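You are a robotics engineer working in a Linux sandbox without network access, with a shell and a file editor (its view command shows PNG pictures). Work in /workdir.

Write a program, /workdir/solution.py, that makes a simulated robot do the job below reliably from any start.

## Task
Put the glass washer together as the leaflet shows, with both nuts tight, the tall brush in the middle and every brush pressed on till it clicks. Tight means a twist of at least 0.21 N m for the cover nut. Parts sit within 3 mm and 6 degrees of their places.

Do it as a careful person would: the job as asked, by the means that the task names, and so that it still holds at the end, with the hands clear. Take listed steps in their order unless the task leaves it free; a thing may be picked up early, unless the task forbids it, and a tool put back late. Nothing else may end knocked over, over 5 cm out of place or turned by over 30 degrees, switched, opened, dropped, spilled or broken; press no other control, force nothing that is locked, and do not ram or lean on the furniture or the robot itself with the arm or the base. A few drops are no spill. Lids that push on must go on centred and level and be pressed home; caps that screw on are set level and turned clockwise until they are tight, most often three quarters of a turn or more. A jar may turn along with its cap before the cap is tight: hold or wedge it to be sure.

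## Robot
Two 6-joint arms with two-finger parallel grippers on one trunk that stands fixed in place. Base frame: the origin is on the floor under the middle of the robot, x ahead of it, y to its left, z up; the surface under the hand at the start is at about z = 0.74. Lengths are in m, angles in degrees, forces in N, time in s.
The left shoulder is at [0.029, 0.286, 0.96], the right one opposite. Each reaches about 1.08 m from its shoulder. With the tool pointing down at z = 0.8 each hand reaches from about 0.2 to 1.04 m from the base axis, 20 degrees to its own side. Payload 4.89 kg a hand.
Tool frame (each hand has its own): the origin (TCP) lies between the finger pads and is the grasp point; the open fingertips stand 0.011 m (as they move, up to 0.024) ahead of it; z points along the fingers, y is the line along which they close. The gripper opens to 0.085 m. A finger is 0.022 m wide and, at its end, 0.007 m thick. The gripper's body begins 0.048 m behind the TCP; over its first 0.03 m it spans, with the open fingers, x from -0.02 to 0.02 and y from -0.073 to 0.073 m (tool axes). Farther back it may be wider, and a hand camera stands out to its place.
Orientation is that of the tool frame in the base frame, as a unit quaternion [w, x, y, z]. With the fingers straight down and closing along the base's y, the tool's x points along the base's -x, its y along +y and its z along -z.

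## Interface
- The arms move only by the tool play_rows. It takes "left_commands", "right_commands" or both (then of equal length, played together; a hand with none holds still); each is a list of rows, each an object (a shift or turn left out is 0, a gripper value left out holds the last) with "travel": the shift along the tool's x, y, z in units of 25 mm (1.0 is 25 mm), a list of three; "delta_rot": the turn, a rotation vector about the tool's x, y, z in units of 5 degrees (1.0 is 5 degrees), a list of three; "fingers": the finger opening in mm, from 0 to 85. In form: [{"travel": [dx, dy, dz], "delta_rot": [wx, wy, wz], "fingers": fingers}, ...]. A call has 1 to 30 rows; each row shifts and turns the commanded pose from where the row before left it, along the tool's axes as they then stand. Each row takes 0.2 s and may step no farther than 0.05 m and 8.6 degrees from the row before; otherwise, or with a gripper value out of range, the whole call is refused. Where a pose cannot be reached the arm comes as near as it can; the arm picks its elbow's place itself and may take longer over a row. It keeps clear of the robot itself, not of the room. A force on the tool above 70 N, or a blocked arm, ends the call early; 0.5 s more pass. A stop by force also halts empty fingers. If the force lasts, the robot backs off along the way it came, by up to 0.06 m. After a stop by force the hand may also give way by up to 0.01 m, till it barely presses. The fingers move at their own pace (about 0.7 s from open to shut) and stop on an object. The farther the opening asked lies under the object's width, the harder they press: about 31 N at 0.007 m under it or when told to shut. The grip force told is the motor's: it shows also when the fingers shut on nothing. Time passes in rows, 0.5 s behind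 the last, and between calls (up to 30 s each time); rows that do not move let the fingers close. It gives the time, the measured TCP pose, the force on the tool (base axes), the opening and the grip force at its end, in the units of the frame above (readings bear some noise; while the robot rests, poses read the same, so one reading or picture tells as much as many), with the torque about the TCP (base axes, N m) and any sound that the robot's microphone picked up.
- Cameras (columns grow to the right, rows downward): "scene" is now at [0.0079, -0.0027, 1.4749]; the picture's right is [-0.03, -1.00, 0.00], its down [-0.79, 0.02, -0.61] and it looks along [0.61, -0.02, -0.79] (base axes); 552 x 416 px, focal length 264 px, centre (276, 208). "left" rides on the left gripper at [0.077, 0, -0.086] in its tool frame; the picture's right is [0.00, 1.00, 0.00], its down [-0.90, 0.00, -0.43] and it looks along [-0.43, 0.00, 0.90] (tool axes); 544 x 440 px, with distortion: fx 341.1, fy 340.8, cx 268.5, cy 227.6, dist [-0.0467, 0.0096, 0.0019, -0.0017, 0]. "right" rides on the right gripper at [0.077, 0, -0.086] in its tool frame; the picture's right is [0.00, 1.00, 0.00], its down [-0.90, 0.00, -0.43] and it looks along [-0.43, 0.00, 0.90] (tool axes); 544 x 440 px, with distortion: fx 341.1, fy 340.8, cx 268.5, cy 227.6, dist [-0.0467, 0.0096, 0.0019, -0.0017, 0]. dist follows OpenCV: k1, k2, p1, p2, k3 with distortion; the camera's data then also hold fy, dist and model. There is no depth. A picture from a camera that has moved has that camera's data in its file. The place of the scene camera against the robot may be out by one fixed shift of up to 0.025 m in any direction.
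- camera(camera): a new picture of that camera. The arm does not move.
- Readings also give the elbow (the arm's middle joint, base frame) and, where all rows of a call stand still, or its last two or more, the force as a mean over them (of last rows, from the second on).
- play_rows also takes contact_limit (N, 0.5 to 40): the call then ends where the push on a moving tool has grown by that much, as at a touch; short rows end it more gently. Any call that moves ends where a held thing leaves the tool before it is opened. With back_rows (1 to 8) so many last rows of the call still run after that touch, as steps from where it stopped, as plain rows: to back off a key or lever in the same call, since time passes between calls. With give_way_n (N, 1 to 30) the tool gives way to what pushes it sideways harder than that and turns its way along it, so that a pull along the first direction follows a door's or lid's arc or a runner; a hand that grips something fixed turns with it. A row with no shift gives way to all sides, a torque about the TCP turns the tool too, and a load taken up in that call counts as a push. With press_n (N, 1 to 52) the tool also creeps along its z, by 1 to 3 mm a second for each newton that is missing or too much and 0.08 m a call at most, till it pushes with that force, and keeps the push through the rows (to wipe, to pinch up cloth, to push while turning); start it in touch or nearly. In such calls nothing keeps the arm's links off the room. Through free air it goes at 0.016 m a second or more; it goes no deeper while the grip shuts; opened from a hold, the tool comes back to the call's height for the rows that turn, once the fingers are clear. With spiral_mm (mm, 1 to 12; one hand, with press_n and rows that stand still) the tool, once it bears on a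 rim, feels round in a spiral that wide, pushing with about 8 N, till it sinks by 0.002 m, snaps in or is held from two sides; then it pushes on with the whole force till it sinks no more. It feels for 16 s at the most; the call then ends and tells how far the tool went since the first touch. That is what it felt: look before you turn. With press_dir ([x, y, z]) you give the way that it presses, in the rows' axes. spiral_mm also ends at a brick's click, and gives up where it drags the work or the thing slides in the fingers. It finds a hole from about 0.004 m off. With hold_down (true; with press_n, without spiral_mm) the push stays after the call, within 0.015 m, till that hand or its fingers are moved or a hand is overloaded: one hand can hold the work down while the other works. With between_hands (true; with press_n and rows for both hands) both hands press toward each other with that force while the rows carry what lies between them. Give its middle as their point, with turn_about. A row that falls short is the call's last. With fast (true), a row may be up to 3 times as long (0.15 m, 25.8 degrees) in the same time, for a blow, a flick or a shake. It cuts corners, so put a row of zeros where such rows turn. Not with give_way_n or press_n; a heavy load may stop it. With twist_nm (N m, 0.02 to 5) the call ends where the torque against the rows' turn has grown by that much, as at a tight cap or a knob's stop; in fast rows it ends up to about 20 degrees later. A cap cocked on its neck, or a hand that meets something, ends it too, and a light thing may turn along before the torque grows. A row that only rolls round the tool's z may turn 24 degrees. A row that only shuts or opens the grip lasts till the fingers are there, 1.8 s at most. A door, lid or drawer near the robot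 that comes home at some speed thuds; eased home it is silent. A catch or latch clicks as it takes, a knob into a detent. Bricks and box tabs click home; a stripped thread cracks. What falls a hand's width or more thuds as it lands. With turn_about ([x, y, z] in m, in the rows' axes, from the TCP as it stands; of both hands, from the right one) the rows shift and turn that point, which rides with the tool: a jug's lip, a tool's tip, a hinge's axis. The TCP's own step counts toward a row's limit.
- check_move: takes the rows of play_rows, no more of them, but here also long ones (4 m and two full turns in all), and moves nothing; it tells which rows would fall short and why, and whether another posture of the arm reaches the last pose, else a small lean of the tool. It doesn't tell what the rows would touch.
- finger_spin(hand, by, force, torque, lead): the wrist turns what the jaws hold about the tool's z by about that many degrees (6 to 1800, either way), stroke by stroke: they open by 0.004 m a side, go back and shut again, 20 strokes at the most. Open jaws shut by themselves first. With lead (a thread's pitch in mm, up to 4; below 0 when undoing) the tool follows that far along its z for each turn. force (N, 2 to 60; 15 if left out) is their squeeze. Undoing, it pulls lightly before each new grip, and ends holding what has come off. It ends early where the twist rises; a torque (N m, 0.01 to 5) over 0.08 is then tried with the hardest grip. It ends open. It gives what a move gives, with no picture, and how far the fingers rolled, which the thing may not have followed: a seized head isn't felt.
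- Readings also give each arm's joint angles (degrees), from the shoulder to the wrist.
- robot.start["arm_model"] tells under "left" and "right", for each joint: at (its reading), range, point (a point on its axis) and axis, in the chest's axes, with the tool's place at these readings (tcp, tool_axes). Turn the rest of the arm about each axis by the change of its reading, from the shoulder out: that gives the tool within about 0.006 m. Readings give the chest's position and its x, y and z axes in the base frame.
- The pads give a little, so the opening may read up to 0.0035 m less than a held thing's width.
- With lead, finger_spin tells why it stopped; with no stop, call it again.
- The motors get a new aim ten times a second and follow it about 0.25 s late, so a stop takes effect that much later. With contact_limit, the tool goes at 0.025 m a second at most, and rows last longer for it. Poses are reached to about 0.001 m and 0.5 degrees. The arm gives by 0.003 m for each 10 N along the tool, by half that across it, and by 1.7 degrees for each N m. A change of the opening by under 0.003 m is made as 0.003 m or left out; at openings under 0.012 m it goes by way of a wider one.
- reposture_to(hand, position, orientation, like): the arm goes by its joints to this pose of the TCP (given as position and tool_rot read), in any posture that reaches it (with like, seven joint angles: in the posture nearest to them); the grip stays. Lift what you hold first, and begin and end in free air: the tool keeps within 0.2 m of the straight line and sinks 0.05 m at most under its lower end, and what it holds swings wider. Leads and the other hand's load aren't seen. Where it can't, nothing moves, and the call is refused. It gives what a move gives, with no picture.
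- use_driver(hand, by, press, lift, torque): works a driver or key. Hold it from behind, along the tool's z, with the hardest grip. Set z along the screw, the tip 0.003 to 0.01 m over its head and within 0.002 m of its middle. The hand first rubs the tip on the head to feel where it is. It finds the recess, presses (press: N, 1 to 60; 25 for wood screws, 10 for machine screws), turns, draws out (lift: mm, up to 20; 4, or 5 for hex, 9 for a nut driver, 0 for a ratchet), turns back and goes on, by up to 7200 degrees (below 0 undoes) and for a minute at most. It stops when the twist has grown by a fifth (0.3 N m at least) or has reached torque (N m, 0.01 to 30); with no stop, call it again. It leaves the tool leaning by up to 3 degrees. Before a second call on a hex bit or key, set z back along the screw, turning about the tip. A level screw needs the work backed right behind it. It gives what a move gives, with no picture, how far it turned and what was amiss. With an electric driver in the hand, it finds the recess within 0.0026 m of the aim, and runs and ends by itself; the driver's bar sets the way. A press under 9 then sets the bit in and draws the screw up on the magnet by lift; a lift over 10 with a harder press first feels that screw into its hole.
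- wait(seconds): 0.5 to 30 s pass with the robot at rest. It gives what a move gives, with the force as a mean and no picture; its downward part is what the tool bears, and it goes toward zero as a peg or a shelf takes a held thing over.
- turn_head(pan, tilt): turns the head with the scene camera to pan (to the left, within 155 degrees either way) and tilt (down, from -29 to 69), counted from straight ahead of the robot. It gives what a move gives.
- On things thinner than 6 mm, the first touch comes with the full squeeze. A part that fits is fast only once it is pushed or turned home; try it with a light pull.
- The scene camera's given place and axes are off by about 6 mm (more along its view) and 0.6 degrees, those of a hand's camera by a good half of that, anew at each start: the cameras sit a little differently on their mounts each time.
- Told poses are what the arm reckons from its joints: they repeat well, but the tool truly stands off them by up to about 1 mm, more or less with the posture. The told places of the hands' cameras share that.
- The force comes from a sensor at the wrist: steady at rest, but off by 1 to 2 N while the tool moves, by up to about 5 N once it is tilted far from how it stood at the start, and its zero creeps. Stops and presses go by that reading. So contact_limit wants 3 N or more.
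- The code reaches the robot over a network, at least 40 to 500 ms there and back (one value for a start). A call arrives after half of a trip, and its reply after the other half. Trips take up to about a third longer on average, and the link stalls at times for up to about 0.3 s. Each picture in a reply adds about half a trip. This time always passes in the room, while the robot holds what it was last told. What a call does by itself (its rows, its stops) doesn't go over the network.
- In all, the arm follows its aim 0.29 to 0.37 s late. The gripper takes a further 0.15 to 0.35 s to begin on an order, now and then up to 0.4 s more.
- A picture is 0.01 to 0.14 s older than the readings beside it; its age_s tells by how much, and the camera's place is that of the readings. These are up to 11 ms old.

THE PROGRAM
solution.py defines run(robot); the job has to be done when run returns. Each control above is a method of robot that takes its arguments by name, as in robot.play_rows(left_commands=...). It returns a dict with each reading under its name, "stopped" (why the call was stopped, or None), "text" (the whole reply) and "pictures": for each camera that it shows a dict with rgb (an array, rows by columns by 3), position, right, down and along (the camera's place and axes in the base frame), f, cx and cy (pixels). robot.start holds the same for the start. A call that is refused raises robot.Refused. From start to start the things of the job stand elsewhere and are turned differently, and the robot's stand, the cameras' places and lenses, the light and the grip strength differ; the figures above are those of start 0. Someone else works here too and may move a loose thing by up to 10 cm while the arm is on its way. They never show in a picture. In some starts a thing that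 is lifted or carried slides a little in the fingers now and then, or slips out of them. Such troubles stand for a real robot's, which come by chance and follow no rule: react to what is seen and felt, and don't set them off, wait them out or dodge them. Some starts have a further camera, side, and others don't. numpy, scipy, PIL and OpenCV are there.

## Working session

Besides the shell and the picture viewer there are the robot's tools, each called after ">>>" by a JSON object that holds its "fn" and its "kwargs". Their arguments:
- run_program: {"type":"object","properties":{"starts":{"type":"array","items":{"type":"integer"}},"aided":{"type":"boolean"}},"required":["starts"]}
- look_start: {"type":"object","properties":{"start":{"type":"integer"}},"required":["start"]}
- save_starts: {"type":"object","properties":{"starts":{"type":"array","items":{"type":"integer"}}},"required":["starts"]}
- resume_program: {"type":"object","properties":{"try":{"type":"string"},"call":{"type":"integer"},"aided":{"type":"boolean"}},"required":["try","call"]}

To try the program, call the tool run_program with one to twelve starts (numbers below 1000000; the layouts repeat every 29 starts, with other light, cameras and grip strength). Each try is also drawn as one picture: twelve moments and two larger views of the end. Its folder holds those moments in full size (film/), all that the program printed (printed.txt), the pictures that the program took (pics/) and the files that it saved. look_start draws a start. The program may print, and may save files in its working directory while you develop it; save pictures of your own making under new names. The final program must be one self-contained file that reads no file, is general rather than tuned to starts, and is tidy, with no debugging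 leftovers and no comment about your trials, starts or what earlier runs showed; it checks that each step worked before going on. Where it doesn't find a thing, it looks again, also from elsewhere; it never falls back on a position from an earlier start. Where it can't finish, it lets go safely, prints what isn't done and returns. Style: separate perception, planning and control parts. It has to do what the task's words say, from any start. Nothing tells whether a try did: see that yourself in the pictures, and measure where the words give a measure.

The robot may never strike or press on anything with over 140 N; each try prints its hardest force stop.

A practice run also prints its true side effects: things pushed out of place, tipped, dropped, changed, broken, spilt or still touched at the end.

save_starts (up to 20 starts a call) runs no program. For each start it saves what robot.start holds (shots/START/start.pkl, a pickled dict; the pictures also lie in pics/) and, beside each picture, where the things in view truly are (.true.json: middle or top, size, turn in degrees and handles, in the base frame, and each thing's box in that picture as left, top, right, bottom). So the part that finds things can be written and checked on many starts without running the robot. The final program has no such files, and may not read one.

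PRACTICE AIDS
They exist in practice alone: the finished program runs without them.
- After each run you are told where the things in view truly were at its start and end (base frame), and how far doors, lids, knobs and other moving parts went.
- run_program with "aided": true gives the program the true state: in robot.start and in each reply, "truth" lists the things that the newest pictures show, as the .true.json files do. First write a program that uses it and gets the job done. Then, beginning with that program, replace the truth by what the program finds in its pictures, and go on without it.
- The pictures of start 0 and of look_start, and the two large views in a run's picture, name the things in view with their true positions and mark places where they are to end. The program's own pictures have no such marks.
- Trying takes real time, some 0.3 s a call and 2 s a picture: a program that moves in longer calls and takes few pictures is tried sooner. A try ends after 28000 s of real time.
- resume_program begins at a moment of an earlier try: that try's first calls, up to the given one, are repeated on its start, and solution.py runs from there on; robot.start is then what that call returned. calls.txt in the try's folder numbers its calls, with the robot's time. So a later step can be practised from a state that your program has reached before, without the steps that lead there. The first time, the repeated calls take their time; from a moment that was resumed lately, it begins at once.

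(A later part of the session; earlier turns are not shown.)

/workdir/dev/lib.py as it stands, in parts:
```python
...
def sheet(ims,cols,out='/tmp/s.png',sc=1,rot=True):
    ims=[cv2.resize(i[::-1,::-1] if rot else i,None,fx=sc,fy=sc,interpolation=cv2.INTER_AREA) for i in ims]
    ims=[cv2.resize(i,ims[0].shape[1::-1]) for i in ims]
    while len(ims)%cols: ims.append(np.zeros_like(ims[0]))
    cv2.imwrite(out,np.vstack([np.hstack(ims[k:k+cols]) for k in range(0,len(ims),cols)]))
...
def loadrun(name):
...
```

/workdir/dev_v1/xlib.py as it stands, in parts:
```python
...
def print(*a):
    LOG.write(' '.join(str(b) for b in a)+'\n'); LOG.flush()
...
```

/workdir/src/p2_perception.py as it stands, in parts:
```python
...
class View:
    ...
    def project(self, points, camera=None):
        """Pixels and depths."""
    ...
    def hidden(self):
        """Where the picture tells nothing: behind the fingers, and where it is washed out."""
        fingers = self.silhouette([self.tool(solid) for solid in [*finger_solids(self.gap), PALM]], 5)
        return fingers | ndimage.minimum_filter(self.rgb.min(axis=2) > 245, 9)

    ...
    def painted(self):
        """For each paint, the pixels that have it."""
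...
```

```bash
cd /workdir && cp -r src src_v3 && cat dev/hooks.py; cat dev/sum.py; cat dev/t_held2.py; cat dev/t_survey2.py; ls runs | tail -30; cat dev/x_reach.py
```

```text
# ---- DEV ----
import pickle, traceback, time
np.set_printoptions(suppress=True, precision=2, linewidth=200)
_L=open('log.txt','w'); _S={'n':0,'truth':None,'shots':[],'calls':0,'clock':0}
_NAMES={'glass washer base':'washer','brush gear':'gear','gear cover':'cover','tall brush':'tall brush','short brush':'short brush','cover nut':'nut','leaflet':'leaflet'}
def P(*a): _L.write('[%d c%d p%d] '%(_S['clock'],_S['calls'],len(_S['shots'])-1)+' '.join(str(b) for b in a)+'\n'); _L.flush()
def _mm(v): return (np.asarray(v)*1000).round(1)
def _true(t):
    c=[q for q in (_S['truth'] or []) if _NAMES.get(q['name'])==t.shape.name]
    if not c: return ''
    q=min(c,key=lambda q:np.linalg.norm(t.middle-q['centre'])); return 'TRUE d=%s tilt %s'%(_mm(np.array(q['centre'])-t.middle),q['tilt'])
def _ld(f): 
    return '%s ax %s'%(_mm(f.origin),np.degrees(f.axes[:,2]).round(1))
def _sc(t): return 'sc %.2f/%.2f'%(t.score,t.seen)
def LOG(tag,*a):
    try:
        h=a[0]; s=h.side[0].upper() if isinstance(h,Hand) else ''
        if tag=='pre': P(tag,s,a[1].shape.name,a[2].middle.round(3).tolist(),'moved',_mm(a[2].middle-a[1].middle)[:2],_sc(a[2]),'ang %s op %.0f'%(a[3].pose[3:].round(),a[3].opening*1000),_true(a[2]))
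        elif tag=='gripped': P(tag,s,_ld(a[3].tool.inverse@a[2].frame),_sc(a[2]),'gap %.1f'%(h.gap*1000),_true(a[2]))
        elif tag=='held': P(tag,s,_ld(a[2].frame),'d',_mm(a[2].frame.origin-h.load.frame.origin),_sc(a[2]),'gap %.1f'%(h.gap*1000),_true(Thing(a[2].shape,a[3].tool@a[2].frame)),'at',h.aim.round(2).tolist())
        elif tag in('base','washer'):
            w=a[1].scene.base[h.side]; b=a[2]; P(tag,s,_mm(b.frame.origin-w.origin)[:2],'%.2f'%wrap(b.frame.yaw-w.yaw),_sc(b))
        elif tag=='part': P(tag,s,_mm(a[3].frame.origin-a[1].scene.seat_frame(h,a[2]).origin)[:2],_sc(a[3]))
        elif tag=='calibrated': P(tag,s,_sc(a[1]),a[1].frame.origin.round(4).tolist(),'%.2f'%a[1].frame.yaw)
        elif tag=='stock': P(tag,'missing',{k.name:v for k,v in (h.scene.stock()-Counter(t.shape for t in a[1])).items()},' '.join('%s(%.2f,%.2f)%.2f/%.1f'%(t.shape.name[0]+('^' if t.shape in BRUSHES and not t.lies else ''),*t.middle[:2],t.score,t.seen) for t in a[1]))
        elif tag in('touch','spiral','screw','push'): P(tag,s,_mm((h.measured-a[1])[:3]),(h.measured-a[1])[3:].round(1),'F',np.round(h._reading('force'),1),h.link.sounds,_S['stop'].split('): ')[-1][:40],*([h.link.readings.get('fingers rolled',''),h.link.readings.get('strokes','')] if tag=='screw' else []))
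        elif tag=='press': P(tag,s,'z %.4f'%h.measured[2],'F',np.round(h._reading('force'),1),h.link.sounds)
        elif tag=='done': P(tag,s,a[1].name)
        else: P(tag,*[getattr(x,'side',x) for x in a])
    except Exception: P('logfail',tag,traceback.format_exc()[-300:])
class _Robot:
    def __init__(s,r): s._r=r; s.start=r.start; s.Refused=r.Refused
    def __getattr__(s,name):
        f=getattr(s._r,name)
        def g(**k):
            r=f(**k); _S['calls']+=1; _S['clock']=r.get('clock',_S['clock'])
            if r.get('truth'): _S['truth']=r['truth']
            st=r.get('stopped') or ''; _S['stop']=st or (_S.get('stop','') if name=='play_rows' and len(k)==1 else '')
            if name=='check_move' and 'short' in r['text']: P('  ! check',r['text'][:220])
            if name=='play_rows' and (('out of reach' in r['text']) or (r.get('heard') and r.get('heard')!='snap') or (st and 'force on the tool changed' not in st and 'sank' not in st)): P('  !',st[:300],'| heard',r.get('heard'),'| reach' if 'out of reach' in r['text'] else '',[k2 for k2 in k if k2.endswith('commands')])
            return r
        return g
_look=Hand.look
def _look2(h):
    v=_look(h); _S['shots'].append(dict(side=h.side,rgb=v.rgb,told=(v.told.origin,v.told.axes),focal=v.focal,centre=v.centre,dist=v.distortion,gap=v.gap,truth=_S['truth'],load=h.load and (h.load.shape.name,h.load.frame.origin,h.load.frame.axes))); return v
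Hand.look=_look2
_route=Scene.plan_route
def _route2(s,hand,other,goal,gap):
    t=time.process_time(); w=_route(s,hand,other,goal,gap); t=time.process_time()-t
    if w is None or t>3 or (hand.load and (len(w)>3 or max(p[2] for p in w)>max(goal[2],hand.aim[2])+0.03)): P('  route',hand.side,'%.1fs'%t,hand.aim.round(2)[:4].tolist(),w and [p.round(2)[:4].tolist() for p in w],'' if w else goal.round(2).tolist())
    return w
Scene.plan_route=_route2
_run=run; _Job=Job
class Job(_Job):
    def __init__(s,r): _Job.__init__(s,r); _S['job']=s
def run(robot):
    t0=time.time()
    try: _run(_Robot(robot))
    except Exception: P(traceback.format_exc()); print(traceback.format_exc()[-600:])
    j=_S['job']; P('END todo',[s.name for s in j.to_do],'real %.0f cpu %.0f'%(time.time()-t0,time.process_time()))
    pickle.dump(dict(shots=_S['shots'],mounts={h.side:(h.mount.on_tool.origin,h.mount.on_tool.axes,h.mount.error,h.mount.white) for h in j.hands},base={s:(f.origin,f.axes) for s,f in j.scene.base.items()},start={k:v for k,v in robot.start.items() if k!='pictures'}),open('data.pkl','wb'))
import sys,glob,re
for f in sorted(glob.glob(f'/workdir/runs/{sys.argv[1]}_*/log.txt'),key=lambda f:int(f.split('start')[1].split('/')[0])):
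    print('==',f.split('/')[-2]); last=''
    for l in open(f):
        if ' pre ' in l: last=l[l.index(' pre ')+5:].split(' sc ')[0]
        if ' stock ' in l:
            if 'missing {}' not in l: print(l[:100].rstrip())
        elif 'TROUBLE' in l: print(l[:150].rstrip(),'<',last)
        elif '  !' in l and 'left the tool' not in l or 'END' in l or 'logfail' in l or 'Error' in l or (' route ' in l and 'None' in l): print(l[:210].rstrip())
exec(open('/workdir/dev/lib.py').read())
import re
rows=[]
for f in sorted(glob.glob('runs/%s_*'%sys.argv[1])):
    d=loadrun(f.split('/')[1])
    for p,v in enumerate(d['V']):
        if v.load is None or v.load.shape not in BRUSHES: continue
        t=fit_load(v.load,v,SIDE_PLAY if v.load.lies else HANDLING[v.load.shape].play)
        w=Thing(t.shape,v.tool@t.frame); q=min((q for q in v.truth if q['name']==t.shape.name),key=lambda q:np.linalg.norm(w.middle-q['centre']),default=None)
        if q is None: continue
        e=(np.array(q['centre'])-w.middle)*1000; sw=(v.load.frame.inverse@t.frame).tilt
        rows.append((v.load.lies,t.score,np.linalg.norm(e),abs(q['tilt']-w.frame.tilt)))
        if sw>5 or t.score<0.6 or np.linalg.norm(e)>5 or rows[-1][3]>4: print(f[-8:],p,'side' if v.load.lies else 'top','sc %.2f'%t.score,'swing %.0f'%sw,'tilt %.0f true %s'%(w.frame.tilt,q['tilt']),e.round(1))
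R=np.array(rows,float)
for k in(0,1): r=R[R[:,0]==k]; print(k,len(r),np.percentile(r[:,1],[0,10,50]),np.percentile(r[:,2],[50,90,100]),np.percentile(r[:,3],[50,90,100]))
import sys
exec(open('/workdir/dev/t_survey.py').read().split("if __name__")[0])
L=pickle.load(open('dev/layouts.pkl','rb'))
for name in sys.argv[1:]:
    d=loadrun(name); V=d['V']; n=int(name.split('start')[1])
    T={}
    for v in V[:8]:
        for t in (v.truth or []): T[(t['name'],round(t['centre'][0],2),round(t['centre'][1],2))]=t
    true=[true_thing(t) for t in T.values()]
    for s in SIDES: d['M'][s].error=np.zeros(6)
    t0=time.time(); th=search(KIT,V[:8]); print(name,len(th),len(true),'%.1fs'%(time.time()-t0),compare(th,true),'min',sorted('%.2f%s'%(sureness(t),t.shape.name[0]) for t in th)[:3],['%.2f'%sureness(t) for t in th if t.shape is LEAFLET],flush=True)
018_start17
018_start18
018_start19
018_start28
018_start3
018_start9
019_start13
019_start15
019_start20
019_start21
019_start22
019_start23
019_start24
019_start25
019_start27
019_start28
019_start3
019_start9
020_start58
020_start59
020_start60
020_start62
020_start63
020_start64
020_start65
020_start66
020_start68
020_start69
020_start70
020_start84
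def run(robot):
    j=_Job(robot); h=j.hands['right']
    def chk(p):
        c=tool_frame(h.aim).inverse@tool_frame(p)
        mid=(h.aim+p)/2; fr=[tool_frame(x) for x in (h.aim,mid,p)]
        rows=[{"travel":((a.inverse@b).origin/0.025).tolist(),"delta_rot":(Rotation.from_matrix((a.inverse@b).axes).as_rotvec(degrees=True)/5).tolist()} for a,b in zip(fr,fr[1:])]
        r=robot.check_move(right_commands=rows); return r
    r=chk(pose([0.319,-0.365,0.7665],0)); P({k:v for k,v in r.items() if k!='pictures'})
    r=chk(pose([0.5,-0.365,0.7665],0)); P({k:v for k,v in r.items() if k!='pictures'})
    for x in (0.25,0.28,0.32,0.36,0.40,0.93):
      for y in (-0.55,-0.365,-0.2,0.0):
        out=[]
        for yaw in (0,90,-90):
          for z in (0.7665,0.85):
            p=pose([x,y,z],yaw); r=chk(p); out.append('%d/%d'%(h.arm.solve(np.array([p]))[0][0], 'short' not in r['text']))
        P(x,y,out,r['text'][:0])
    P(robot.start['arm_model']['right'])
```

```bash
cd /workdir && grep -n -v -E "^\s*(route)" runs/020_start63/log.txt | head -150
```

```text
1:[39 c30 p7] stock missing {} l(0.85,-0.05)0.98/0.8 c(0.67,0.13)0.95/3.9 w(0.56,-0.10)0.89/3.8 s(0.69,0.31)1.00/2.1 s(0.46,0.35)0.96/1.8 s(0.76,-0.13)0.91/2.2 s(0.55,-0.46)0.79/2.2 t(0.50,-0.63)0.73/1.2 g(0.46,0.17)0.99/4.1 g(0.71,-0.42)0.98/3.0 g(0.40,-0.31)1.00/2.0 g(0.39,-0.01)1.00/2.0 g(0.90,-0.40)0.96/1.0 n(0.79,-0.26)0.94/1.8 n(0.78,-0.03)0.87/2.5
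2:[71 c45 p12] calibrated R sc 0.99/4.81 [0.5588, -0.0977, 0.74] 0.83
3:[101 c62 p17] calibrated L sc 0.93/4.82 [0.5583, -0.0983, 0.74] 0.53
4:[101 c62 p17] stock missing {} l(0.85,-0.05)0.98/0.8 w(0.56,-0.10)0.95/13.4 c(0.67,0.12)0.90/7.5 s(0.76,-0.13)0.92/5.0 s(0.70,0.31)0.92/2.2 t(0.49,-0.63)0.94/1.1 s(0.55,-0.46)0.88/2.4 s(0.46,0.35)0.88/1.8 g(0.40,-0.01)0.97/8.7 g(0.39,-0.31)0.98/4.2 g(0.46,0.17)0.94/4.4 g(0.71,-0.41)0.94/4.3 g(0.90,-0.40)0.96/1.0 n(0.77,-0.03)0.98/6.4 n(0.78,-0.26)0.85/2.7
5:[134 c65 p18] pre L gear [0.462, 0.171, 0.769] moved [-0.9 -0.4] sc 0.93/1.00 ang [0. 0. 0.] op 40 TRUE d=[1.7 0.6 0. ] tilt 0
6:[141 c70 p19] gripped L [ 0.3 -0.6 37.1] ax [  0.1  -0.  -57.3] sc 0.96/0.63 gap 17.7 TRUE d=[2.2 1.3 0. ] tilt 0
7:[150 c74 p20] held L [ 0.  -0.5 36.9] ax [  0.1  -0.  -57.3] d [-0.3  0.  -0.1] sc 1.00/0.64 gap 17.7 TRUE d=[2.3 1.  0.5] tilt 0 at [0.56, -0.1, 0.83, -0.0, -0.09, -0.0]
8:[150 c74 p20] base L [-0.6  0.5] 0.00 sc 0.89/0.69
9:[154 c76 p20] touch L [-0.2  0.1 -0.3] [-0.2 -0.2  0.1] F [-0.4 -0.1  0.9]  the force on the tool changed by as much
10:[160 c81 p21] washer L [-0.   0.1] 0.06 sc 0.99/1.00
11:[160 c81 p21] part L [0.4 0.4] sc 0.98/1.00
12:[160 c81 p21] done L gear 1
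13:[172 c86 p22] pre R gear [0.394, -0.307, 0.769] moved [0.5 0.4] sc 0.93/0.96 ang [0. 0. 0.] op 40 TRUE d=[ 0.8 -0.6  0. ] tilt 0
14:[180 c92 p23] gripped R [-0.7  0.8 37.3] ax [ -0.1  -0.2 -57.3] sc 1.00/0.63 gap 17.7 TRUE d=[ 1. -1.  0.] tilt 0
15:[185 c96 p24] held R [-0.3  0.4 36.3] ax [ -0.1  -0.2 -57.3] d [ 0.4 -0.3 -1. ] sc 0.86/0.64 gap 17.7 TRUE d=[ 1.1 -0.1 -0.7] tilt 0 at [0.51, -0.15, 0.83, 15.02, 0.08, -0.22]
16:[185 c96 p24] base R [-0.   0.4] -0.08 sc 0.88/0.53
17:[190 c98 p24] touch R [0.  0.3 0.2] [ 0.1  0.  -0. ] F [ 0.7  0.3 -0.1]  the force on the tool changed by as much
18:[196 c103 p25] washer R [-0.  -0.3] -0.09 sc 0.99/1.00
19:[196 c103 p25] part R [-0.2  0. ] sc 1.00/1.00
20:[196 c103 p25] done R gear 3
21:[202 c106 p26] pre R gear [0.714, -0.411, 0.769] moved [0.  0.4] sc 0.93/1.00 ang [0. 0. 0.] op 40 TRUE d=[ 1.3 -0.   0. ] tilt 0
22:[209 c111 p27] gripped R [-0.9  0.6 37.4] ax [  0.4  -0.  -57.3] sc 0.93/0.63 gap 18.1 TRUE d=[ 1.1 -0.3  0. ] tilt 0
23:[211 c112 p27]   route right 0.7s [0.71, -0.41, 0.8, 0.12] [[0.71, -0.41, 0.8, 0.12], [0.33, -0.15, 0.82, -10.42], [0.51, -0.05, 0.83, -15.0], [0.51, -0.05, 0.83, -15.0]] 
24:[219 c115 p28] held R [-1.2  0.2 37.2] ax [  0.4  -0.  -57.3] d [-0.3 -0.4 -0.2] sc 0.96/0.64 gap 17.7 TRUE d=[ 0.3  0.  -0.3] tilt 0 at [0.51, -0.05, 0.83, -15.02, -0.3, -0.11]
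25:[219 c115 p28] base R [2.  0.4] -0.06 sc 0.93/0.47
26:[223 c117 p28] touch R [0.1 0.  0.1] [-0.1  0.2  0. ] F [1.  0.  0.8]  the force on the tool changed by as much
27:[229 c122 p29] washer R [0.2 0.5] 0.06 sc 0.99/0.96
28:[229 c122 p29] part R [ 0.  -0.3] sc 0.94/1.00
29:[229 c122 p29] done R gear 5
30:[236 c125 p30] pre R gear [0.903, -0.395, 0.769] moved [-0.   0.5] sc 0.93/1.00 ang [0. 0. 0.] op 40 TRUE d=[ 1.  -0.6  0. ] tilt 0
31:[242 c130 p31] gripped R [-0.1  0.6 37.4] ax [  0.1  -0.1 -57.3] sc 0.93/0.63 gap 17.7 TRUE d=[ 1.1 -0.5  0. ] tilt 0
32:[244 c131 p31]   route right 0.4s [0.9, -0.4, 0.8, 0.04] [[0.9, -0.4, 0.8, 0.04], [0.76, -0.31, 0.81, 5.45], [0.61, -0.05, 0.83, 15.0], [0.61, -0.05, 0.83, 15.0]] 
33:[250 c134 p32] held R [11.2  4.  25.2] ax [  0.1  -0.1 -57.3] d [ 11.3   3.4 -12.1] sc 0.38/0.66 gap 10.8 TRUE d=[ 28.9   3.2 -36.1] tilt 68 at [0.61, -0.05, 0.83, 14.94, -0.02, -0.17]
34:[250 c134 p32] TROUBLE the gear does not sit in the fingers as it should
35:[259 c139 p32]   ! stopped in row 1 (right hand): the held thing left the tool; the commanded pose is now the measured one | heard None  ['right_commands']
36:[259 c139 p32] TROUBLE the right hand did not get there: stopped in row 1 (right hand): the held thing left the tool; the commanded pose is now the measured one
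37:[426 c250 p66] stock missing {'gear': 1} l(0.85,-0.05)0.98/0.8 w(0.56,-0.10)0.92/6.1 c(0.67,0.12)0.90/5.6 s(0.70,0.31)0.94/3.7 s(0.76,-0.13)0.95/1.8 s(0.55,-0.46)0.91/2.9 t(0.50,-0.63)0.91/2.3 s(0.46,0.35)0.86/3.6 g(0.40,-0.01)0.99/7.4 n(0.79,-0.26)1.00/3.5 n(0.77,-0.03)0.87/4.8
38:[431 c253 p67] washer L [-0.6 -0.3] -0.28 sc 0.99/0.96
39:[435 c256 p68] pre L gear [0.397, -0.014, 0.769] moved [-0.7 -0.3] sc 0.93/1.00 ang [0. 0. 0.] op 40 TRUE d=[1.2 0.2 0. ] tilt 0
40:[441 c261 p69] gripped L [ 0.4 -0.6 36. ] ax [  0.1   0.1 -57.3] sc 1.00/0.63 gap 17.7 TRUE d=[1.8 0.5 0. ] tilt 0
41:[443 c262 p69]   route left 3.3s [0.4, -0.01, 0.8, 0.12] [[0.4, -0.01, 0.83, 0.12], [0.71, 0.13, 0.83, 9.5], [0.61, -0.05, 0.83, 15.0], [0.61, -0.05, 0.83, 15.0]] 
42:[453 c265 p70] held L [ 5.3 -0.9 35.9] ax [  0.1   0.1 -57.3] d [ 4.9 -0.2 -0.1] sc 0.90/0.68 gap 17.7 TRUE d=[7.2 2.9 0.4] tilt 9 at [0.61, -0.05, 0.83, 14.94, -0.04, 0.13]
43:[453 c265 p70] base L [-1.4 -0.7] 0.11 sc 1.00/0.29
44:[458 c268 p70] touch L [-1.8 -0.9  9.4] [ 0.3  0.2 -0.3] F [-1.9 -2.7 -1.2]  the force on the tool changed by as much
45:[461 c270 p70] push L [-1.8 -0.8  9.3] [ 0.3  0.  -0.5] F [-4.2 -3.4  2.4]  
46:[472 c272 p70] spiral L [-6.  -1.3 -0. ] [-0.4  2.3  0.8] F [-0.6 -0.8  1.6]  it sank and bears again, or is held from
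47:[473 c273 p70] touch L [-5.8 -1.4 -0. ] [-0.3  2.3  0.8] F [-0.9 -0.5  2.4]  the force on the tool changed by as much
48:[481 c279 p71] washer L [-0.1  0.6] 0.29 sc 0.98/0.83
49:[481 c279 p71] part L [ 0.2 -0.3] sc 0.95/1.00
50:[481 c279 p71] done L gear 4
51:[481 c279 p71] TROUBLE no gear is to be seen within reach
52:[520 c308 p79] stock missing {} l(0.85,-0.05)0.98/0.8 w(0.56,-0.10)0.96/3.5 c(0.79,0.18)0.89/2.6 s(0.70,0.31)0.94/2.3 s(0.76,-0.13)0.92/2.1 s(0.55,-0.46)0.88/2.1 s(0.46,0.35)0.89/1.8 t(0.50,-0.63)0.91/1.2 g(0.70,0.11)1.00/2.4 n(0.77,-0.03)0.96/2.7 n(0.79,-0.26)0.93/2.0
53:[534 c311 p80] washer R [-0.1  0. ] 0.01 sc 0.98/0.92
54:[545 c316 p81] pre L gear [0.696, 0.113, 0.769] moved [-0.5 -0. ] sc 1.00/0.60 ang [15.  0.  0.] op 40 TRUE d=[-0.4  0.7  3. ] tilt 6
55:[552 c321 p82] gripped L [ 1.  -0.7 37.9] ax [ -0.2   0.2 -57.3] sc 1.00/0.56 gap 17.7 TRUE d=[-0.  1.  3.] tilt 6
56:[554 c322 p82]   route left 2.1s [0.7, 0.11, 0.8, 14.98] [[0.7, 0.11, 0.85, 14.98], [0.78, -0.05, 0.85, 0.73], [0.61, -0.15, 0.85, -15.0], [0.61, -0.15, 0.83, -15.0]] 
57:[561 c325 p83] held L [ 0.9 -0.4 37. ] ax [ -0.2   0.2 -57.3] d [-0.1  0.3 -0.9] sc 0.89/0.64 gap 17.7 TRUE d=[0.5 1.3 2. ] tilt 5 at [0.61, -0.15, 0.83, -14.98, 0.06, 0.15]
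58:[561 c325 p83] base L [-0.5  0.6] -0.17 sc 0.97/0.21
59:[568 c329 p83] touch L [-0.4  0.3  1.6] [-0.1 -0.2  0.4] F [-0.4 -0.2  0.8]  the force on the tool changed by as much
60:[574 c334 p84] washer L [-0.3  0.2] 0.08 sc 0.99/0.81
61:[574 c334 p84] part L [0.2 0. ] sc 0.93/1.00
62:[574 c334 p84] done L gear 2
63:[579 c337 p85] pre L cover [0.79, 0.178, 0.753] moved [-1.1  0.5] sc 0.89/0.62 ang [-73.   0.   0.] op 34 TRUE d=[1.8 0.5 0. ] tilt 0
64:[587 c342 p86] gripped L [ 0.5 69.3 31.8] ax [  0.    0.3 -57.3] sc 0.88/0.31 gap 12.0 TRUE d=[1.3 0.4 0. ] tilt 0
65:[589 c343 p86]   route left 3.2s [0.72, 0.16, 0.8, -73.54] [[0.72, 0.16, 0.87, -73.54], [0.49, -0.1, 0.87, -88.94], [0.49, -0.1, 0.86, -88.94]] 
66:[598 c346 p87] held L [ 0.3 69.2 32.1] ax [  0.3   0.5 -57.3] d [-0.2 -0.1  0.3] sc 0.76/0.35 gap 12.0 TRUE d=[ 0.9 -0.1  0.6] tilt 0 at [0.49, -0.1, 0.86, -88.97, 0.02, 0.34]
67:[598 c346 p87] base L [0. 0.] 0.00 sc 0.00/0.00
68:[604 c349 p87] touch L [-0.   0.3 -0.1] [-0.3  0.2  0.1] F [-0.8  0.2  2.6]  the force on the tool changed by as much
69:[613 c355 p88] washer L [ 0.1 -0.1] 0.02 sc 0.99/0.50
70:[613 c355 p88] part L [-0.3 -0.7] sc 0.74/1.00
71:[613 c355 p88] done L the cover
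72:[625 c360 p89] pre R nut [0.786, -0.255, 0.748] moved [0.2 0.3] sc 1.00/1.00 ang [0. 0. 0.] op 46 TRUE d=[ 0.7 -0.5  0.5] tilt 0
73:[632 c366 p90] gripped R [-0.6  0.4 25.9] ax [ -0.1   0.1 -57.3] sc 1.00/0.50 gap 28.3 TRUE d=[ 0.  -0.1  0.5] tilt 1
74:[634 c367 p90]   route right 0.3s [0.79, -0.26, 0.79, 0.08] [[0.79, -0.26, 0.79, 0.08], [0.66, -0.35, 0.81, 0.05], [0.56, -0.17, 0.83, -0.0], [0.56, -0.17, 0.83, -0.0]] 
75:[639 c370 p91] held R [-1.   0.4 26.4] ax [ -0.1   0.1 -57.3] d [-0.4  0.1  0.5] sc 1.00/0.50 gap 28.3 TRUE d=[ 0.  -0.7  0.3] tilt 1 at [0.56, -0.17, 0.83, -0.12, 0.0, 0.16]
76:[639 c370 p91] base R [0.1 0.2] -0.27 sc 0.98/0.22
77:[645 c374 p91] touch R [0.9 0.3 7.4] [ 0.2  0.2 -0.2] F [-0.2 -0.3  1.2]  the force on the tool changed by as much
78:[652 c379 p92] washer R [-0.1  0. ] -0.23 sc 0.99/0.47
79:[652 c379 p92] part R [ 4.  -7.1] sc 1.00/1.00
80:[657 c382 p93] washer R [-0.  -0.4] -0.08 sc 0.99/0.50
81:[657 c382 p93] part R [ 4.1 -0.7] sc 0.75/1.00
82:[694 c387 p93] screw R [0.9 0.  0. ] [ 0.1 -0.2  0.1] F [-0.5 -0.3  0.1]   360.0 4
83:[726 c389 p93] screw R [ 1.1 -0.1 -0.5] [-0.6  0.4  0.2] F [-0.2  0.   0.5]   360.0 4
84:[758 c391 p93] screw R [ 0.8  0.  -1.1] [ 0.3 -0.  -0.1] F [ 0.3 -0.2  0.6]   360.0 4
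85:[790 c393 p93] screw R [ 1.3  0.  -1.1] [ 0.  -0.4 -0. ] F [ 0.  -0.3  0.6]   360.0 4
86:[822 c395 p93] screw R [ 0.6 -0.2 -0.4] [-0.2  0.5 -0. ] F [-0.3 -0.3  0.2]   360.0 4
87:[853 c397 p93] screw R [ 1.3  0.3 -1. ] [-0.3 -0.  -0.6] F [0.2 0.4 0.4]   360.0 4
88:[868 c399 p93] screw R [ 0.2 -0.1  0. ] [-16.9  -0.4  -0.1] F [0.1 0.  0.3]  the twist at the wrist rose to the torqu 9.0 2
89:[875 c403 p93] top right True 1.1
90:[879 c407 p94] washer R [0. 0.] -0.02 sc 0.99/0.49
91:[879 c407 p94] part R [ 1.1 -0.1] sc 1.00/1.00
92:[879 c407 p94] done R nut 1
93:[884 c410 p95] pre R nut [0.773, -0.029, 0.748] moved [-0.4  3.4] sc 1.00/1.00 ang [15.  0.  0.] op 46 TRUE d=[ 0.9 -0.   0.5] tilt 0
94:[890 c415 p96] gripped R [-0.9  0.6 26.2] ax [  0.1  -0.5 -57.3] sc 1.00/0.50 gap 28.3 TRUE d=[ 0.6 -1.   0.5] tilt 0
95:[892 c416 p96]   route right 0.4s [0.77, -0.03, 0.79, 15.06] [[0.77, -0.03, 0.79, 15.06], [0.66, 0.15, 0.81, 7.27], [0.56, -0.02, 0.83, -0.0], [0.56, -0.02, 0.83, -0.0]] 
96:[898 c419 p97] held R [-1.1  0.5 26.6] ax [  0.1  -0.5 -57.3] d [-0.3 -0.1  0.3] sc 1.00/0.50 gap 28.3 TRUE d=[-0.3 -0.5  0.3] tilt 0 at [0.56, -0.02, 0.83, -0.0, -0.16, -0.49]
97:[898 c419 p97] base R [0.  0.3] 0.03 sc 1.00/0.19
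98:[904 c423 p97] touch R [0.8 0.2 7.9] [0.1 0.  0.2] F [-0.2 -0.8  0.7]  the force on the tool changed by as much
99:[911 c428 p98] washer R [-0.1  0.5] 0.19 sc 0.99/0.47
100:[911 c428 p98] part R [3.4 0.1] sc 0.90/1.00
101:[950 c433 p98] screw R [ 0.7 -0.5 -0.4] [ 0.5  0.3 -0.2] F [0.3 0.1 0. ]   360.0 4
102:[982 c435 p98] screw R [ 0.5 -0.6 -1.4] [-0.1  0.2 -0.7] F [-0.2 -0.3  0.2]   360.0 4
103:[1014 c437 p98] screw R [ 0.3 -0.8 -1.1] [-0.3  0.3  0. ] F [ 0.2 -0.3  0.6]   360.0 4
104:[1046 c439 p98] screw R [ 0.5 -0.2 -0.1] [ 0.2 -0.1 -0.7] F [0.2 0.  0.4]   360.0 4
105:[1077 c441 p98] screw R [ 0.1 -0.7 -0.6] [-0.3  0.2  0.2] F [0.5 0.1 0. ]   360.0 4
106:[1108 c443 p98] screw R [ 0.7  0.1 -1.2] [ 0.4  0.6 -0.1] F [-0.1  0.   0.2]   360.0 4
107:[1123 c445 p98] screw R [-0.2 -0.4  0.2] [-22.   -0.1  -0.1] F [ 0.1 -0.2  0.1]  the twist at the wrist rose to the torqu 9.0 2
108:[1130 c449 p98] top right True 0.9
109:[1134 c453 p99] washer R [-0.4 -0.2] 0.06 sc 1.00/0.47
110:[1134 c453 p99] part R [0.8 1.6] sc 1.00/1.00
111:[1134 c453 p99] done R nut 2
112:[1140 c456 p100] pre R tall brush [0.495, -0.628, 0.766] moved [0.  1.2] sc 0.94/0.78 ang [-53.   0.   0.] op 72 TRUE d=[ 0.8 -1.   0. ] tilt 90
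113:[1149 c461 p100]   route right 0.9s [0.5, -0.63, 0.79, -53.21] [[0.5, -0.63, 0.82, -53.21], [0.43, -0.48, 0.83, -1.88], [0.58, -0.22, 0.85, 89.94], [0.58, -0.22, 0.85, 89.94]] 
114:[1168 c467 p101] held R [83.5 -0.1  2.1] ax [-57.3   0.   -2. ] d [-1.3  0.  -0.2] sc 0.81/0.35 gap 51.7 TRUE d=[-0.2  2.1 -2.5] tilt 45 at [0.58, -0.22, 0.85, 90.06, 45.06, -0.14]
115:[1188 c477 p102] held L [  2.8  -1.8 133.3] ax [  0.2   0.5 -57.3] d [ 2.8 -1.8  0.3] sc 0.98/0.45 gap 52.1 TRUE d=[ 2.9  1.1 -1.3] tilt 1 at [0.56, -0.1, 0.97, 0.08, -0.08, -0.08]
116:[1188 c477 p102] base L [ 0.1 -0.2] 0.06 sc 1.00/0.16
117:[1195 c481 p102] touch L [0.1 0.2 2.4] [-0.3  0.1 -0.1] F [-0.7  0.3  2.6]  the force on the tool changed by as much
118:[1198 c483 p102] press L z 0.9343 F [-1.2  0.6  5.2] snap
119:[1206 c489 p103] washer L [0.2 0.4] 0.17 sc 0.98/0.40
120:[1206 c489 p103] done L the tall brush
121:[1219 c494 p104] pre R short brush [0.547, -0.459, 0.766] moved [-0.7  0.5] sc 0.91/0.70 ang [139.   0.   0.] op 72 TRUE d=[ 1.6 -0.5  0. ] tilt 90
122:[1228 c499 p104]   route right 0.2s [0.56, -0.47, 0.79, 138.96] [[0.56, -0.47, 0.79, 138.96], [0.42, -0.25, 0.81, 111.36], [0.42, -0.05, 0.82, 89.84], [0.42, -0.05, 0.82, 89.84]] 
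123:[1241 c504 p105] held R [45.4 -0.1  3.7] ax [-57.3   0.1  -0.7] d [ 0.4 -0.   1.8] sc 0.87/0.25 gap 51.7 TRUE d=[ 0.6 -1.4  1. ] tilt 45 at [0.42, -0.05, 0.82, 89.87, 45.15, 0.15]
124:[1258 c512 p105]   route left 1.0s [0.42, -0.01, 0.85, 0.07] [[0.42, -0.01, 0.88, 0.07], [0.36, 0.11, 0.89, 4.83], [0.51, -0.15, 0.93, 15.0], [0.51, -0.15, 0.93, 15.0]] 
125:[1265 c515 p106] held L [ 1.9 -1.1 90.1] ax [ -0.1   0.2 -57.3] d [ 1.9 -1.1 -2.9] sc 0.72/0.39 gap 51.7 TRUE d=[ 2.7  1.2 -4. ] tilt 0 at [0.51, -0.15, 0.93, 15.14, -0.03, 0.05]
126:[1265 c515 p106] base L [ 0.5 -0.6] -0.17 sc 1.00/0.28
127:[1271 c519 p106] touch L [-0.2 -1.   5.4] [-0.1  0.2  0.1] F [-0.5 -0.4  2.4]  the force on the tool changed by as much
128:[1274 c521 p106] press L z 0.8946 F [-1.4 -0.8  6.4] snap
129:[1282 c527 p107] washer L [-0.3 -0.6] -0.18 sc 0.99/0.39
130:[1282 c527 p107] done L short brush 2
131:[1290 c530 p108] pre L short brush [0.696, 0.312, 0.766] moved [-1.4 -1.2] sc 0.97/0.70 ang [50.  0.  0.] op 72 TRUE d=[0.6 1.7 0. ] tilt 90
132:[1317 c542 p109] held L [44.7  0.1  6.4] ax [-57.2  -0.2  -2.8] d [0.1 0.  3.9] sc 0.85/0.29 gap 51.7 TRUE d=[0.7 1.7 1.3] tilt 45 at [0.74, 0.01, 0.82, -89.61, 44.61, -0.27]
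133:[1332 c549 p109]   route right 1.2s [0.74, -0.03, 0.85, 0.32] [[0.74, -0.03, 0.88, 0.32], [0.76, 0.11, 0.89, -4.58], [0.61, -0.15, 0.93, -15.0], [0.61, -0.15, 0.93, -15.0]] 
134:[1339 c552 p110] held R [-1.3  1.  92.8] ax [  0.2  -0.3 -57.3] d [-1.3  1.  -0.2] sc 0.82/0.35 gap 52.4 TRUE d=[0.  0.5 0.1] tilt 2 at [0.61, -0.15, 0.93, -15.02, 0.08, -0.03]
135:[1339 c552 p110] base R [0. 0.] 0.00 sc 0.00/0.02
136:[1343 c554 p110] touch R [ 0.8 -0.1  1.6] [-0.1  0.1 -0.2] F [ 0.  -0.2  1.8]  the force on the tool changed by as much
137:[1347 c556 p110] press R z 0.8928 F [2.  1.4 3.8] snap
138:[1354 c562 p111] washer R [0.3 0.3] 0.12 sc 0.98/0.35
139:[1354 c562 p111] done R short brush 1
140:[1359 c565 p112] pre R short brush [0.759, -0.125, 0.766] moved [0.3 0.3] sc 0.92/0.71 ang [-41.   0.   0.] op 72 TRUE d=[ 0.6 -0.1  0. ] tilt 90
141:[1367 c570 p112]   route right 1.7s [0.75, -0.12, 0.79, -41.34] [[0.75, -0.12, 0.87, -41.34], [0.74, -0.25, 0.87, 11.39], [0.74, -0.05, 0.87, 90.27], [0.74, -0.05, 0.82, 90.27]] 
142:[1386 c576 p113] held R [43.4  0.1  3.7] ax [-57.3  -0.2  -0.8] d [-0.7 -0.   2.6] sc 0.86/0.24 gap 51.7 TRUE d=[-0.  -1.7  0.7] tilt 45 at [0.74, -0.05, 0.82, 90.23, 45.33, -0.18]
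143:[1405 c585 p113]   route left 1.0s [0.74, -0.01, 0.85, -0.12] [[0.74, -0.01, 0.85, -0.12], [0.51, 0.25, 0.89, -8.16], [0.51, -0.05, 0.93, -15.0], [0.51, -0.05, 0.93, -15.0]] 
144:[1413 c588 p114] held L [ 2.8 -1.8 93.1] ax [  0.    0.5 -57.3] d [ 2.8 -1.8  0.1] sc 0.86/0.38 gap 52.4 TRUE d=[ 3.2  0.1 -0.4] tilt 1 at [0.51, -0.05, 0.93, -15.1, 0.03, 0.05]
145:[1413 c588 p114] base L [ 0.3 -0.5] -0.11 sc 0.96/0.23
146:[1417 c590 p114] touch L [-0.3 -0.2  1.8] [ 0.2 -0.1  0.3] F [-1.   0.1  2.1]  the force on the tool changed by as much
147:[1421 c592 p114] press L z 0.8939 F [-1.9 -0.4  5.5] snap
148:[1428 c598 p115] washer L [-0.1  0.1] 0.07 sc 0.99/0.35
149:[1428 c598 p115] done L short brush 4
150:[1433 c601 p116] pre L short brush [0.457, 0.352, 0.766] moved [-1.7 -0.8] sc 0.89/0.70 ang [-32.   0.   0.] op 72 TRUE d=[0.8 0.6 0. ] tilt 90
```

```bash
cd /workdir && for b in 017 018 019 020; do python dev/sum.py $b; done 2>&1 | grep -v END | cut -c1-175 | sed 's/the commanded pose.*</</; s/did not get there: stopped in row//' | head -170
```

```text
== 017_start2
== 017_start6
== 018_start3
[1022 c429 p72] TROUBLE the short brush does not sit in the fingers as it should < R short brush [0.72, -0.231, 0.766] moved [-0.   0.1]
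== 018_start9
[212 c142 p33]   ! check right hand would fall short: row 11, 12 (row 11: the arm would meet the other arm; short by 0.028 m and 1.0 degrees; no clear posture reaches the last
[212 c142 p33]   route right 19.2s [0.41, 0.03, 0.92, 14.95] None [0.3, 0.31, 0.84, 0.0, 0.0, 0.0]
[212 c142 p33] TROUBLE the right hand finds no clear way < R gear [0.298, -0.186, 0.769] moved [ 0.2 -0.1]
[278 c177 p42]   ! check right hand would fall short: row 17, 18 (row 17: the arm would meet the other arm; short by 0.057 m and 4.0 degrees; another posture of the arm reache
[278 c177 p42]   route right 33.0s [0.4, -0.62, 1.1, 0.0] None [0.3, 0.31, 0.84, -60.0, 0.0, 0.0]
[278 c177 p42] TROUBLE the right hand finds no clear way < R gear [0.298, -0.186, 0.769] moved [ 0.2 -0.1]
[378 c233 p59]   ! check right hand would fall short: row 17, 18 (row 17: the arm would meet the other arm; short by 0.009 m and 1.0 degrees; no clear posture reaches the last
[378 c233 p59]   route right 34.4s [0.4, -0.62, 1.1, 0.04] None [0.3, 0.31, 0.84, 60.0, 0.0, 0.0]
[378 c233 p59] TROUBLE the right hand finds no clear way < R gear [0.298, -0.186, 0.769] moved [ 0.2 -0.1]
[609 c350 p85] TROUBLE nut 1 is not in its place < L nut [0.659, 0.055, 0.748] moved [-0.4  0.2]
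[923 c439 p101] TROUBLE the nut is not between the fingers as it should be < R nut [0.46, -0.112, 0.748] moved [ 1.2 -1.1]
[983 c482 p112] TROUBLE the nut is not between the fingers as it should be < R nut [0.461, -0.112, 0.748] moved [ 1.8 -2. ]
[1412 c591 p133] TROUBLE nut 2 does not get tight on the cover < R nut [0.459, -0.11, 0.748] moved [-0.7  1.5]
[1800 c669 p145] TROUBLE nut 2 does not get tight on the cover < R nut [0.459, -0.11, 0.748] moved [-0.7  1.5]
[2171 c737 p155] TROUBLE nut 2 does not get tight on the cover < R nut [0.459, -0.11, 0.748] moved [-0.7  1.5]
== 018_start10
[1044 c454 p75] TROUBLE the short brush is not between the fingers as it should be < L short brush [0.641, 0.4, 0.766] moved [ 0.6 -0.1]
[1106 c499 p87] TROUBLE the short brush is not between the fingers as it should be < L short brush [0.648, 0.396, 0.766] moved [ 0.3 -0.7]
== 018_start11
[245 c156 p35] TROUBLE the right hand  5 (right hand): the held thing left the tool; < R gear [0.42, -0.254, 
[351 c223 p50] TROUBLE the left hand  2 (left hand): the held thing left the tool; < L cover [0.583, 0.222,
[716 c334 p69] TROUBLE the nut was not gripped < R nut [0.633, -0.336, 0.748] moved [0.5 0.5]
[1202 c503 p95] TROUBLE the right hand  8 (right hand): the held thing left the tool; < R short brush [0.446, 
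[1505 c665 p123] TROUBLE the base is not where it was < L short brush [0.774, 0.346, 0.766] moved [-0.5 -0.4]
[1562 c707 p135] TROUBLE the base is not where it was < L short brush [0.774, 0.346, 0.766] moved [-0.5 -0.4]
[1649 c779 p157] TROUBLE the base is not where it was < L short brush [0.774, 0.346, 0.766] moved [-0.5 -0.4]
== 018_start12
[333 c201 p42] TROUBLE the nut is not where it was seen < R nut [0.595, -0.332, 0.748] moved [0. 0.]
== 018_start14
[133 c92 p23] TROUBLE the left hand  8 (left hand): the held thing left the tool; < L gear [0.733, 0.068, 
[206 c150 p37] TROUBLE the gear is not where it was seen < L gear [0.513, 0.348, 0.769] moved [-22.6   2.8]
[1029 c461 p86] TROUBLE the brush was not handed over < L short brush [0.56, 0.508, 0.766] moved [0.2 0.4]
[1242 c598 p110] TROUBLE the short brush does not sit in the fingers as it should < R short brush [0.645, 0.006, 0.766] moved [ 0.4 -0.5]
== 018_start15
[252 c195 p49]   ! check right hand would fall short: row 11, 12 (row 11: the arm would meet the other arm; short by 0.008 m and 0.0 degrees; no clear posture reaches the last
[252 c195 p49]   route right 20.8s [0.43, 0.01, 0.92, -15.04] None [0.29, 0.28, 0.84, 0.0, 0.0, 0.0]
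[252 c195 p49] TROUBLE the right hand finds no clear way < R gear [0.587, -0.457, 0.769] moved [0.2 0.5]
[314 c230 p58]   ! check right hand would fall short: row 16, 17 (row 16: the arm would meet the other arm; short by 0.042 m and 3.0 degrees; no clear posture reaches the last
[314 c230 p58]   route right 32.1s [0.4, -0.62, 1.1, -0.04] None [0.29, 0.28, 0.84, -60.0, 0.0, 0.0]
[314 c230 p58] TROUBLE the right hand finds no clear way < R gear [0.587, -0.457, 0.769] moved [0.2 0.5]
[406 c286 p75]   ! check right hand would fall short: row 17 (row 17: the arm would meet the other arm; short by 0.028 m and 2.0 degrees; no clear posture reaches the last pos
[406 c286 p75]   route right 31.1s [0.4, -0.62, 1.1, -0.04] None [0.29, 0.28, 0.84, 60.0, 0.0, 0.0]
[406 c286 p75] TROUBLE the right hand finds no clear way < R gear [0.587, -0.457, 0.769] moved [0.2 0.5]
[991 c472 p105] TROUBLE the tall brush is not where it was seen < R tall brush [0.402, -0.182, 0.818] moved [-0.7 -0.9]
[1279 c656 p137] TROUBLE the short brush is not between the fingers as it should be < L short brush [0.532, 0.45, 0.766] moved [-0.1  0.8]
== 018_start16
== 018_start17
[981 c419 p70] TROUBLE the right hand  19 (right hand): the held thing left the tool; < R short brush [0.425, 
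== 018_start18
[126 c65 p18] TROUBLE the gear is not where it was seen < L gear [0.345, 0.138, 0.769] moved [10.4  3.8]
[1302 c482 p86] TROUBLE the left hand  13 (left hand): the held thing left the tool; < L short brush [0.558, 
== 018_start19
[100 c64 p18] TROUBLE the gear is not where it was seen < L gear [0.33, 0.133, 0.769] moved [ 4.4 -3.4]
== 018_start28
[533 c234 p46]   ! check left hand would fall short: row 17, 18, 19 (row 17: the arm would meet the other arm; short by 0.015 m and 0.0 degrees; no clear posture reaches the l
[533 c235 p46]   ! check left hand would fall short: row 17, 18, 19 (row 17: the arm would meet the other arm; short by 0.046 m and 0.0 degrees; no clear posture reaches the l
[533 c236 p46]   ! check left hand would fall short: row 17, 18, 19, 20 (row 17: the arm would meet the other arm; short by 0.023 m and 0.0 degrees; no clear posture reaches t
[533 c237 p46]   ! check left hand would fall short: row 19, 20, 21 (row 19: the arm would meet the other arm; short by 0.009 m and 0.0 degrees; no clear posture reaches the l
[533 c237 p46] TROUBLE the left hand finds no clear way < R nut [0.666, -0.209, 0.748] moved [-0.8  0.8]
[588 c275 p56]   ! check left hand would fall short: row 2 (row 2: the arm would meet the other arm; short by 0.017 m and 0.0 degrees; no clear posture reaches the last pose f
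[588 c275 p56] TROUBLE the nut was not gripped < L nut [0.319, -0.366, 0.748] moved [0.5 0.2]
[671 c338 p74]   ! check left hand would fall short: row 2 (row 2: the arm would meet the other arm; short by 0.011 m and 0.0 degrees; no clear posture reaches the last pose f
[671 c338 p74] TROUBLE the nut was not gripped < L nut [0.32, -0.365, 0.748] moved [0.6 0.6]
[736 c383 p86]   ! check left hand would fall short: row 2 (row 2: the arm would meet the other arm; short by 0.015 m and 0.0 degrees; no clear posture reaches the last pose f
[736 c383 p86] TROUBLE the nut was not gripped < L nut [0.319, -0.366, 0.748] moved [-0.1  0.2]
[791 c422 p96]   ! check left hand would fall short: row 2 (row 2: the arm would meet the other arm; short by 0.007 m and 0.0 degrees; no clear posture reaches the last pose f
[791 c422 p96] TROUBLE the nut was not gripped < L nut [0.319, -0.365, 0.748] moved [0.5 1.4]
== 019_start3
[311 c191 p42] TROUBLE the nut is not where it was seen < R nut [0.658, -0.102, 0.748] moved [0. 0.]
== 019_start9
[286 c171 p38] TROUBLE the cover was not gripped < L cover [0.582, 0.273, 0.753] moved [-0.6  0.1]
== 019_start13
[1004 c370 p60] TROUBLE the left hand  25 (left hand): the held thing left the tool; < L short brush [0.427, 
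== 019_start15
[884 c399 p75] TROUBLE the short brush is not where it was seen < R short brush [0.404, -0.332, 0.766] moved [-14.8   2.8]
== 019_start20
[242 c150 p34] TROUBLE the gear is not where it was seen < R gear [0.624, -0.14, 0.769] moved [-14.   10.2]
== 019_start21
[244 c139 p32] TROUBLE the gear does not sit in the fingers as it should < R gear [0.547, -0.094, 0.769] moved [0.4 0.6]
== 019_start22
[125 c73 p19] TROUBLE the left hand  13 (left hand): the held thing left the tool; < L gear [0.402, 0.221, 
[900 c367 p67] TROUBLE the right hand  15 (right hand): the held thing left the tool; < R short brush [0.56, -
== 019_start23
[291 c174 p38] TROUBLE the cover was not gripped < L cover [0.627, 0.321, 0.753] moved [ 0.1 -1. ]
[958 c374 p66] TROUBLE the right hand  12 (right hand): the held thing left the tool; < R short brush [0.445, 
== 019_start24
[1028 c436 p69] TROUBLE the short brush is not where it was seen < R short brush [0.562, -0.233, 0.766] moved [0. 0.]
[1107 c485 p80] TROUBLE the short brush has swung round between the pads < R short brush [0.536, -0.325, 0.766] moved [-0.4 -0.3]
== 019_start25
[113 c65 p18] TROUBLE the gear is not where it was seen < L gear [0.422, 0.205, 0.769] moved [0. 0.]
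[172 c108 p29] TROUBLE the left hand has lost the gear < L gear [0.491, 0.452, 0.769] moved [-0.  -0.2]
== 019_start27
[1135 c442 p69] TROUBLE the short brush has swung round between the pads < R short brush [0.468, -0.422, 0.766] moved [ 0.2 -0.3]
== 019_start28
[999 c373 p62] TROUBLE the short brush does not sit in the fingers as it should < R short brush [0.484, -0.385, 0.766] moved [-0.4  0.4]
[1012 c380 p62] TROUBLE the right hand  13 (right hand): the held thing left the tool; < R short brush [0.484, -
== 020_start58
[144 c86 p22] TROUBLE the gear is not where it was seen < L gear [0.42, 0.182, 0.769] moved [0. 0.]
[849 c330 p62] TROUBLE the right hand  15 (right hand): the held thing left the tool; < R tall brush [0.459, -
== 020_start59
[1238 c450 p68] TROUBLE the left hand  22 (left hand): the held thing left the tool; < L short brush [0.63, 0
[1340 c506 p79] TROUBLE the right hand  22 (right hand): the held thing left the tool; < L short brush [0.583, 0
== 020_start60
[163 c96 p24] TROUBLE the base is not where it was < L gear [0.404, 0.09, 0.769] moved [ 0.5 -0.6]
[258 c163 p39] TROUBLE the right hand  5 (right hand): the held thing left the tool; < R gear [0.528, -0.282,
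[987 c425 p80] TROUBLE the short brush has swung round between the pads < R short brush [0.482, -0.406, 0.766] moved [ 0.2 -0. ]
[1136 c514 p95] TROUBLE the short brush has swung round between the pads < R short brush [0.682, -0.196, 0.766] moved [-0.4 -0.2]
[1363 c644 p114] TROUBLE the short brush does not sit in the fingers as it should < L short brush [0.805, 0.407, 0.766] moved [-0.3 -0.7]
== 020_start62
== 020_start63
[250 c134 p32] TROUBLE the gear does not sit in the fingers as it should < R gear [0.903, -0.395, 0.769] moved [-0.   0.5]
[259 c139 p32] TROUBLE the right hand  1 (right hand): the held thing left the tool; < R gear [0.903, -0.395,
[426 c250 p66] stock missing {'gear': 1} l(0.85,-0.05)0.98/0.8 w(0.56,-0.10)0.92/6.1 c(0.67,0.12)0.9
[481 c279 p71] TROUBLE no gear is to be seen within reach < L gear [0.397, -0.014, 0.769] moved [-0.7 -0.3]
== 020_start64
== 020_start65
== 020_start66
[648 c269 p53] TROUBLE nut 2 is not in its place < R nut [0.753, -0.176, 0.748] moved [-0.8  1.3]
[794 c380 p87] stock missing {'nut': 1} l(0.81,0.17)1.00/0.8 w(0.67,0.04)0.97/1.2 t(0.67,-0.36)0.93/
[798 c383 p88] TROUBLE no nut is to be seen within reach < R nut [0.753, -0.176, 0.748] moved [-0.8  1.3]
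[953 c494 p122] stock missing {'nut': 1} l(0.81,0.17)1.00/0.8 w(0.67,0.04)0.91/1.7 s(0.60,0.44)0.91/
[957 c497 p123] TROUBLE no nut is to be seen within reach < R nut [0.753, -0.176, 0.748] moved [-0.8  1.3]
[1104 c608 p157] stock missing {'nut': 1} l(0.81,0.17)1.00/0.8 w(0.67,0.04)0.98/1.2 s(0.59,-0.22)0.9
[1109 c611 p158] TROUBLE no nut is to be seen within reach < R nut [0.753, -0.176, 0.748] moved [-0.8  1.3]
[1255 c722 p192] stock missing {'nut': 1} l(0.81,0.17)1.00/0.8 w(0.67,0.04)0.98/1.2 t(0.67,-0.36)0.9
[1260 c725 p193] TROUBLE no nut is to be seen within reach < R nut [0.753, -0.176, 0.748] moved [-0.8  1.3]
== 020_start68
== 020_start69
[781 c306 p55] TROUBLE the tall brush is not where it was seen < R tall brush [0.535, -0.497, 0.766] moved [-2.7 -1.8]
== 020_start70
== 020_start84
```

```bash
cd /workdir && cat > /tmp/a.py <<'E'
exec(open('/workdir/dev/lib.py').read())
d=loadrun('020_start63'); V=d['V']
T=[t for v in V[33:67] for t in v.truth if t['name']=='brush gear' and t['tilt']>30]
print(T[0])
c=np.array(T[0]['centre']); ims=[]; ms=[]
for p in range(33,68):
    v=V[p]; px=v.project(c)[0]
    if 20<px[0]<524 and 20<px[1]<420 and not v.hidden[int(px[1]),int(px[0])]:
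        im=cv2.resize(cv2.getRectSubPix(v.rgb[...,::-1].copy(),(110,110),tuple(map(float,px))),None,fx=2,fy=2,interpolation=cv2.INTER_CUBIC)
        m=cv2.resize(cv2.getRectSubPix((v.painted['cream']*255).astype(np.uint8),(110,110),tuple(map(float,px))),None,fx=2,fy=2)
        ims+= [im, cv2.cvtColor(m,cv2.COLOR_GRAY2BGR)]
print(len(ims)); sheet(ims[:36],6)
E
python /tmp/a.py
```

```text
{'name': 'brush gear', 'centre': [0.54, 0.072, 0.758], 'size': [0.069, 0.069, 0.058], 'yaw': 88.0, 'tilt': 121, 'foot_top_z': [0.709, 0.808]}
34
```

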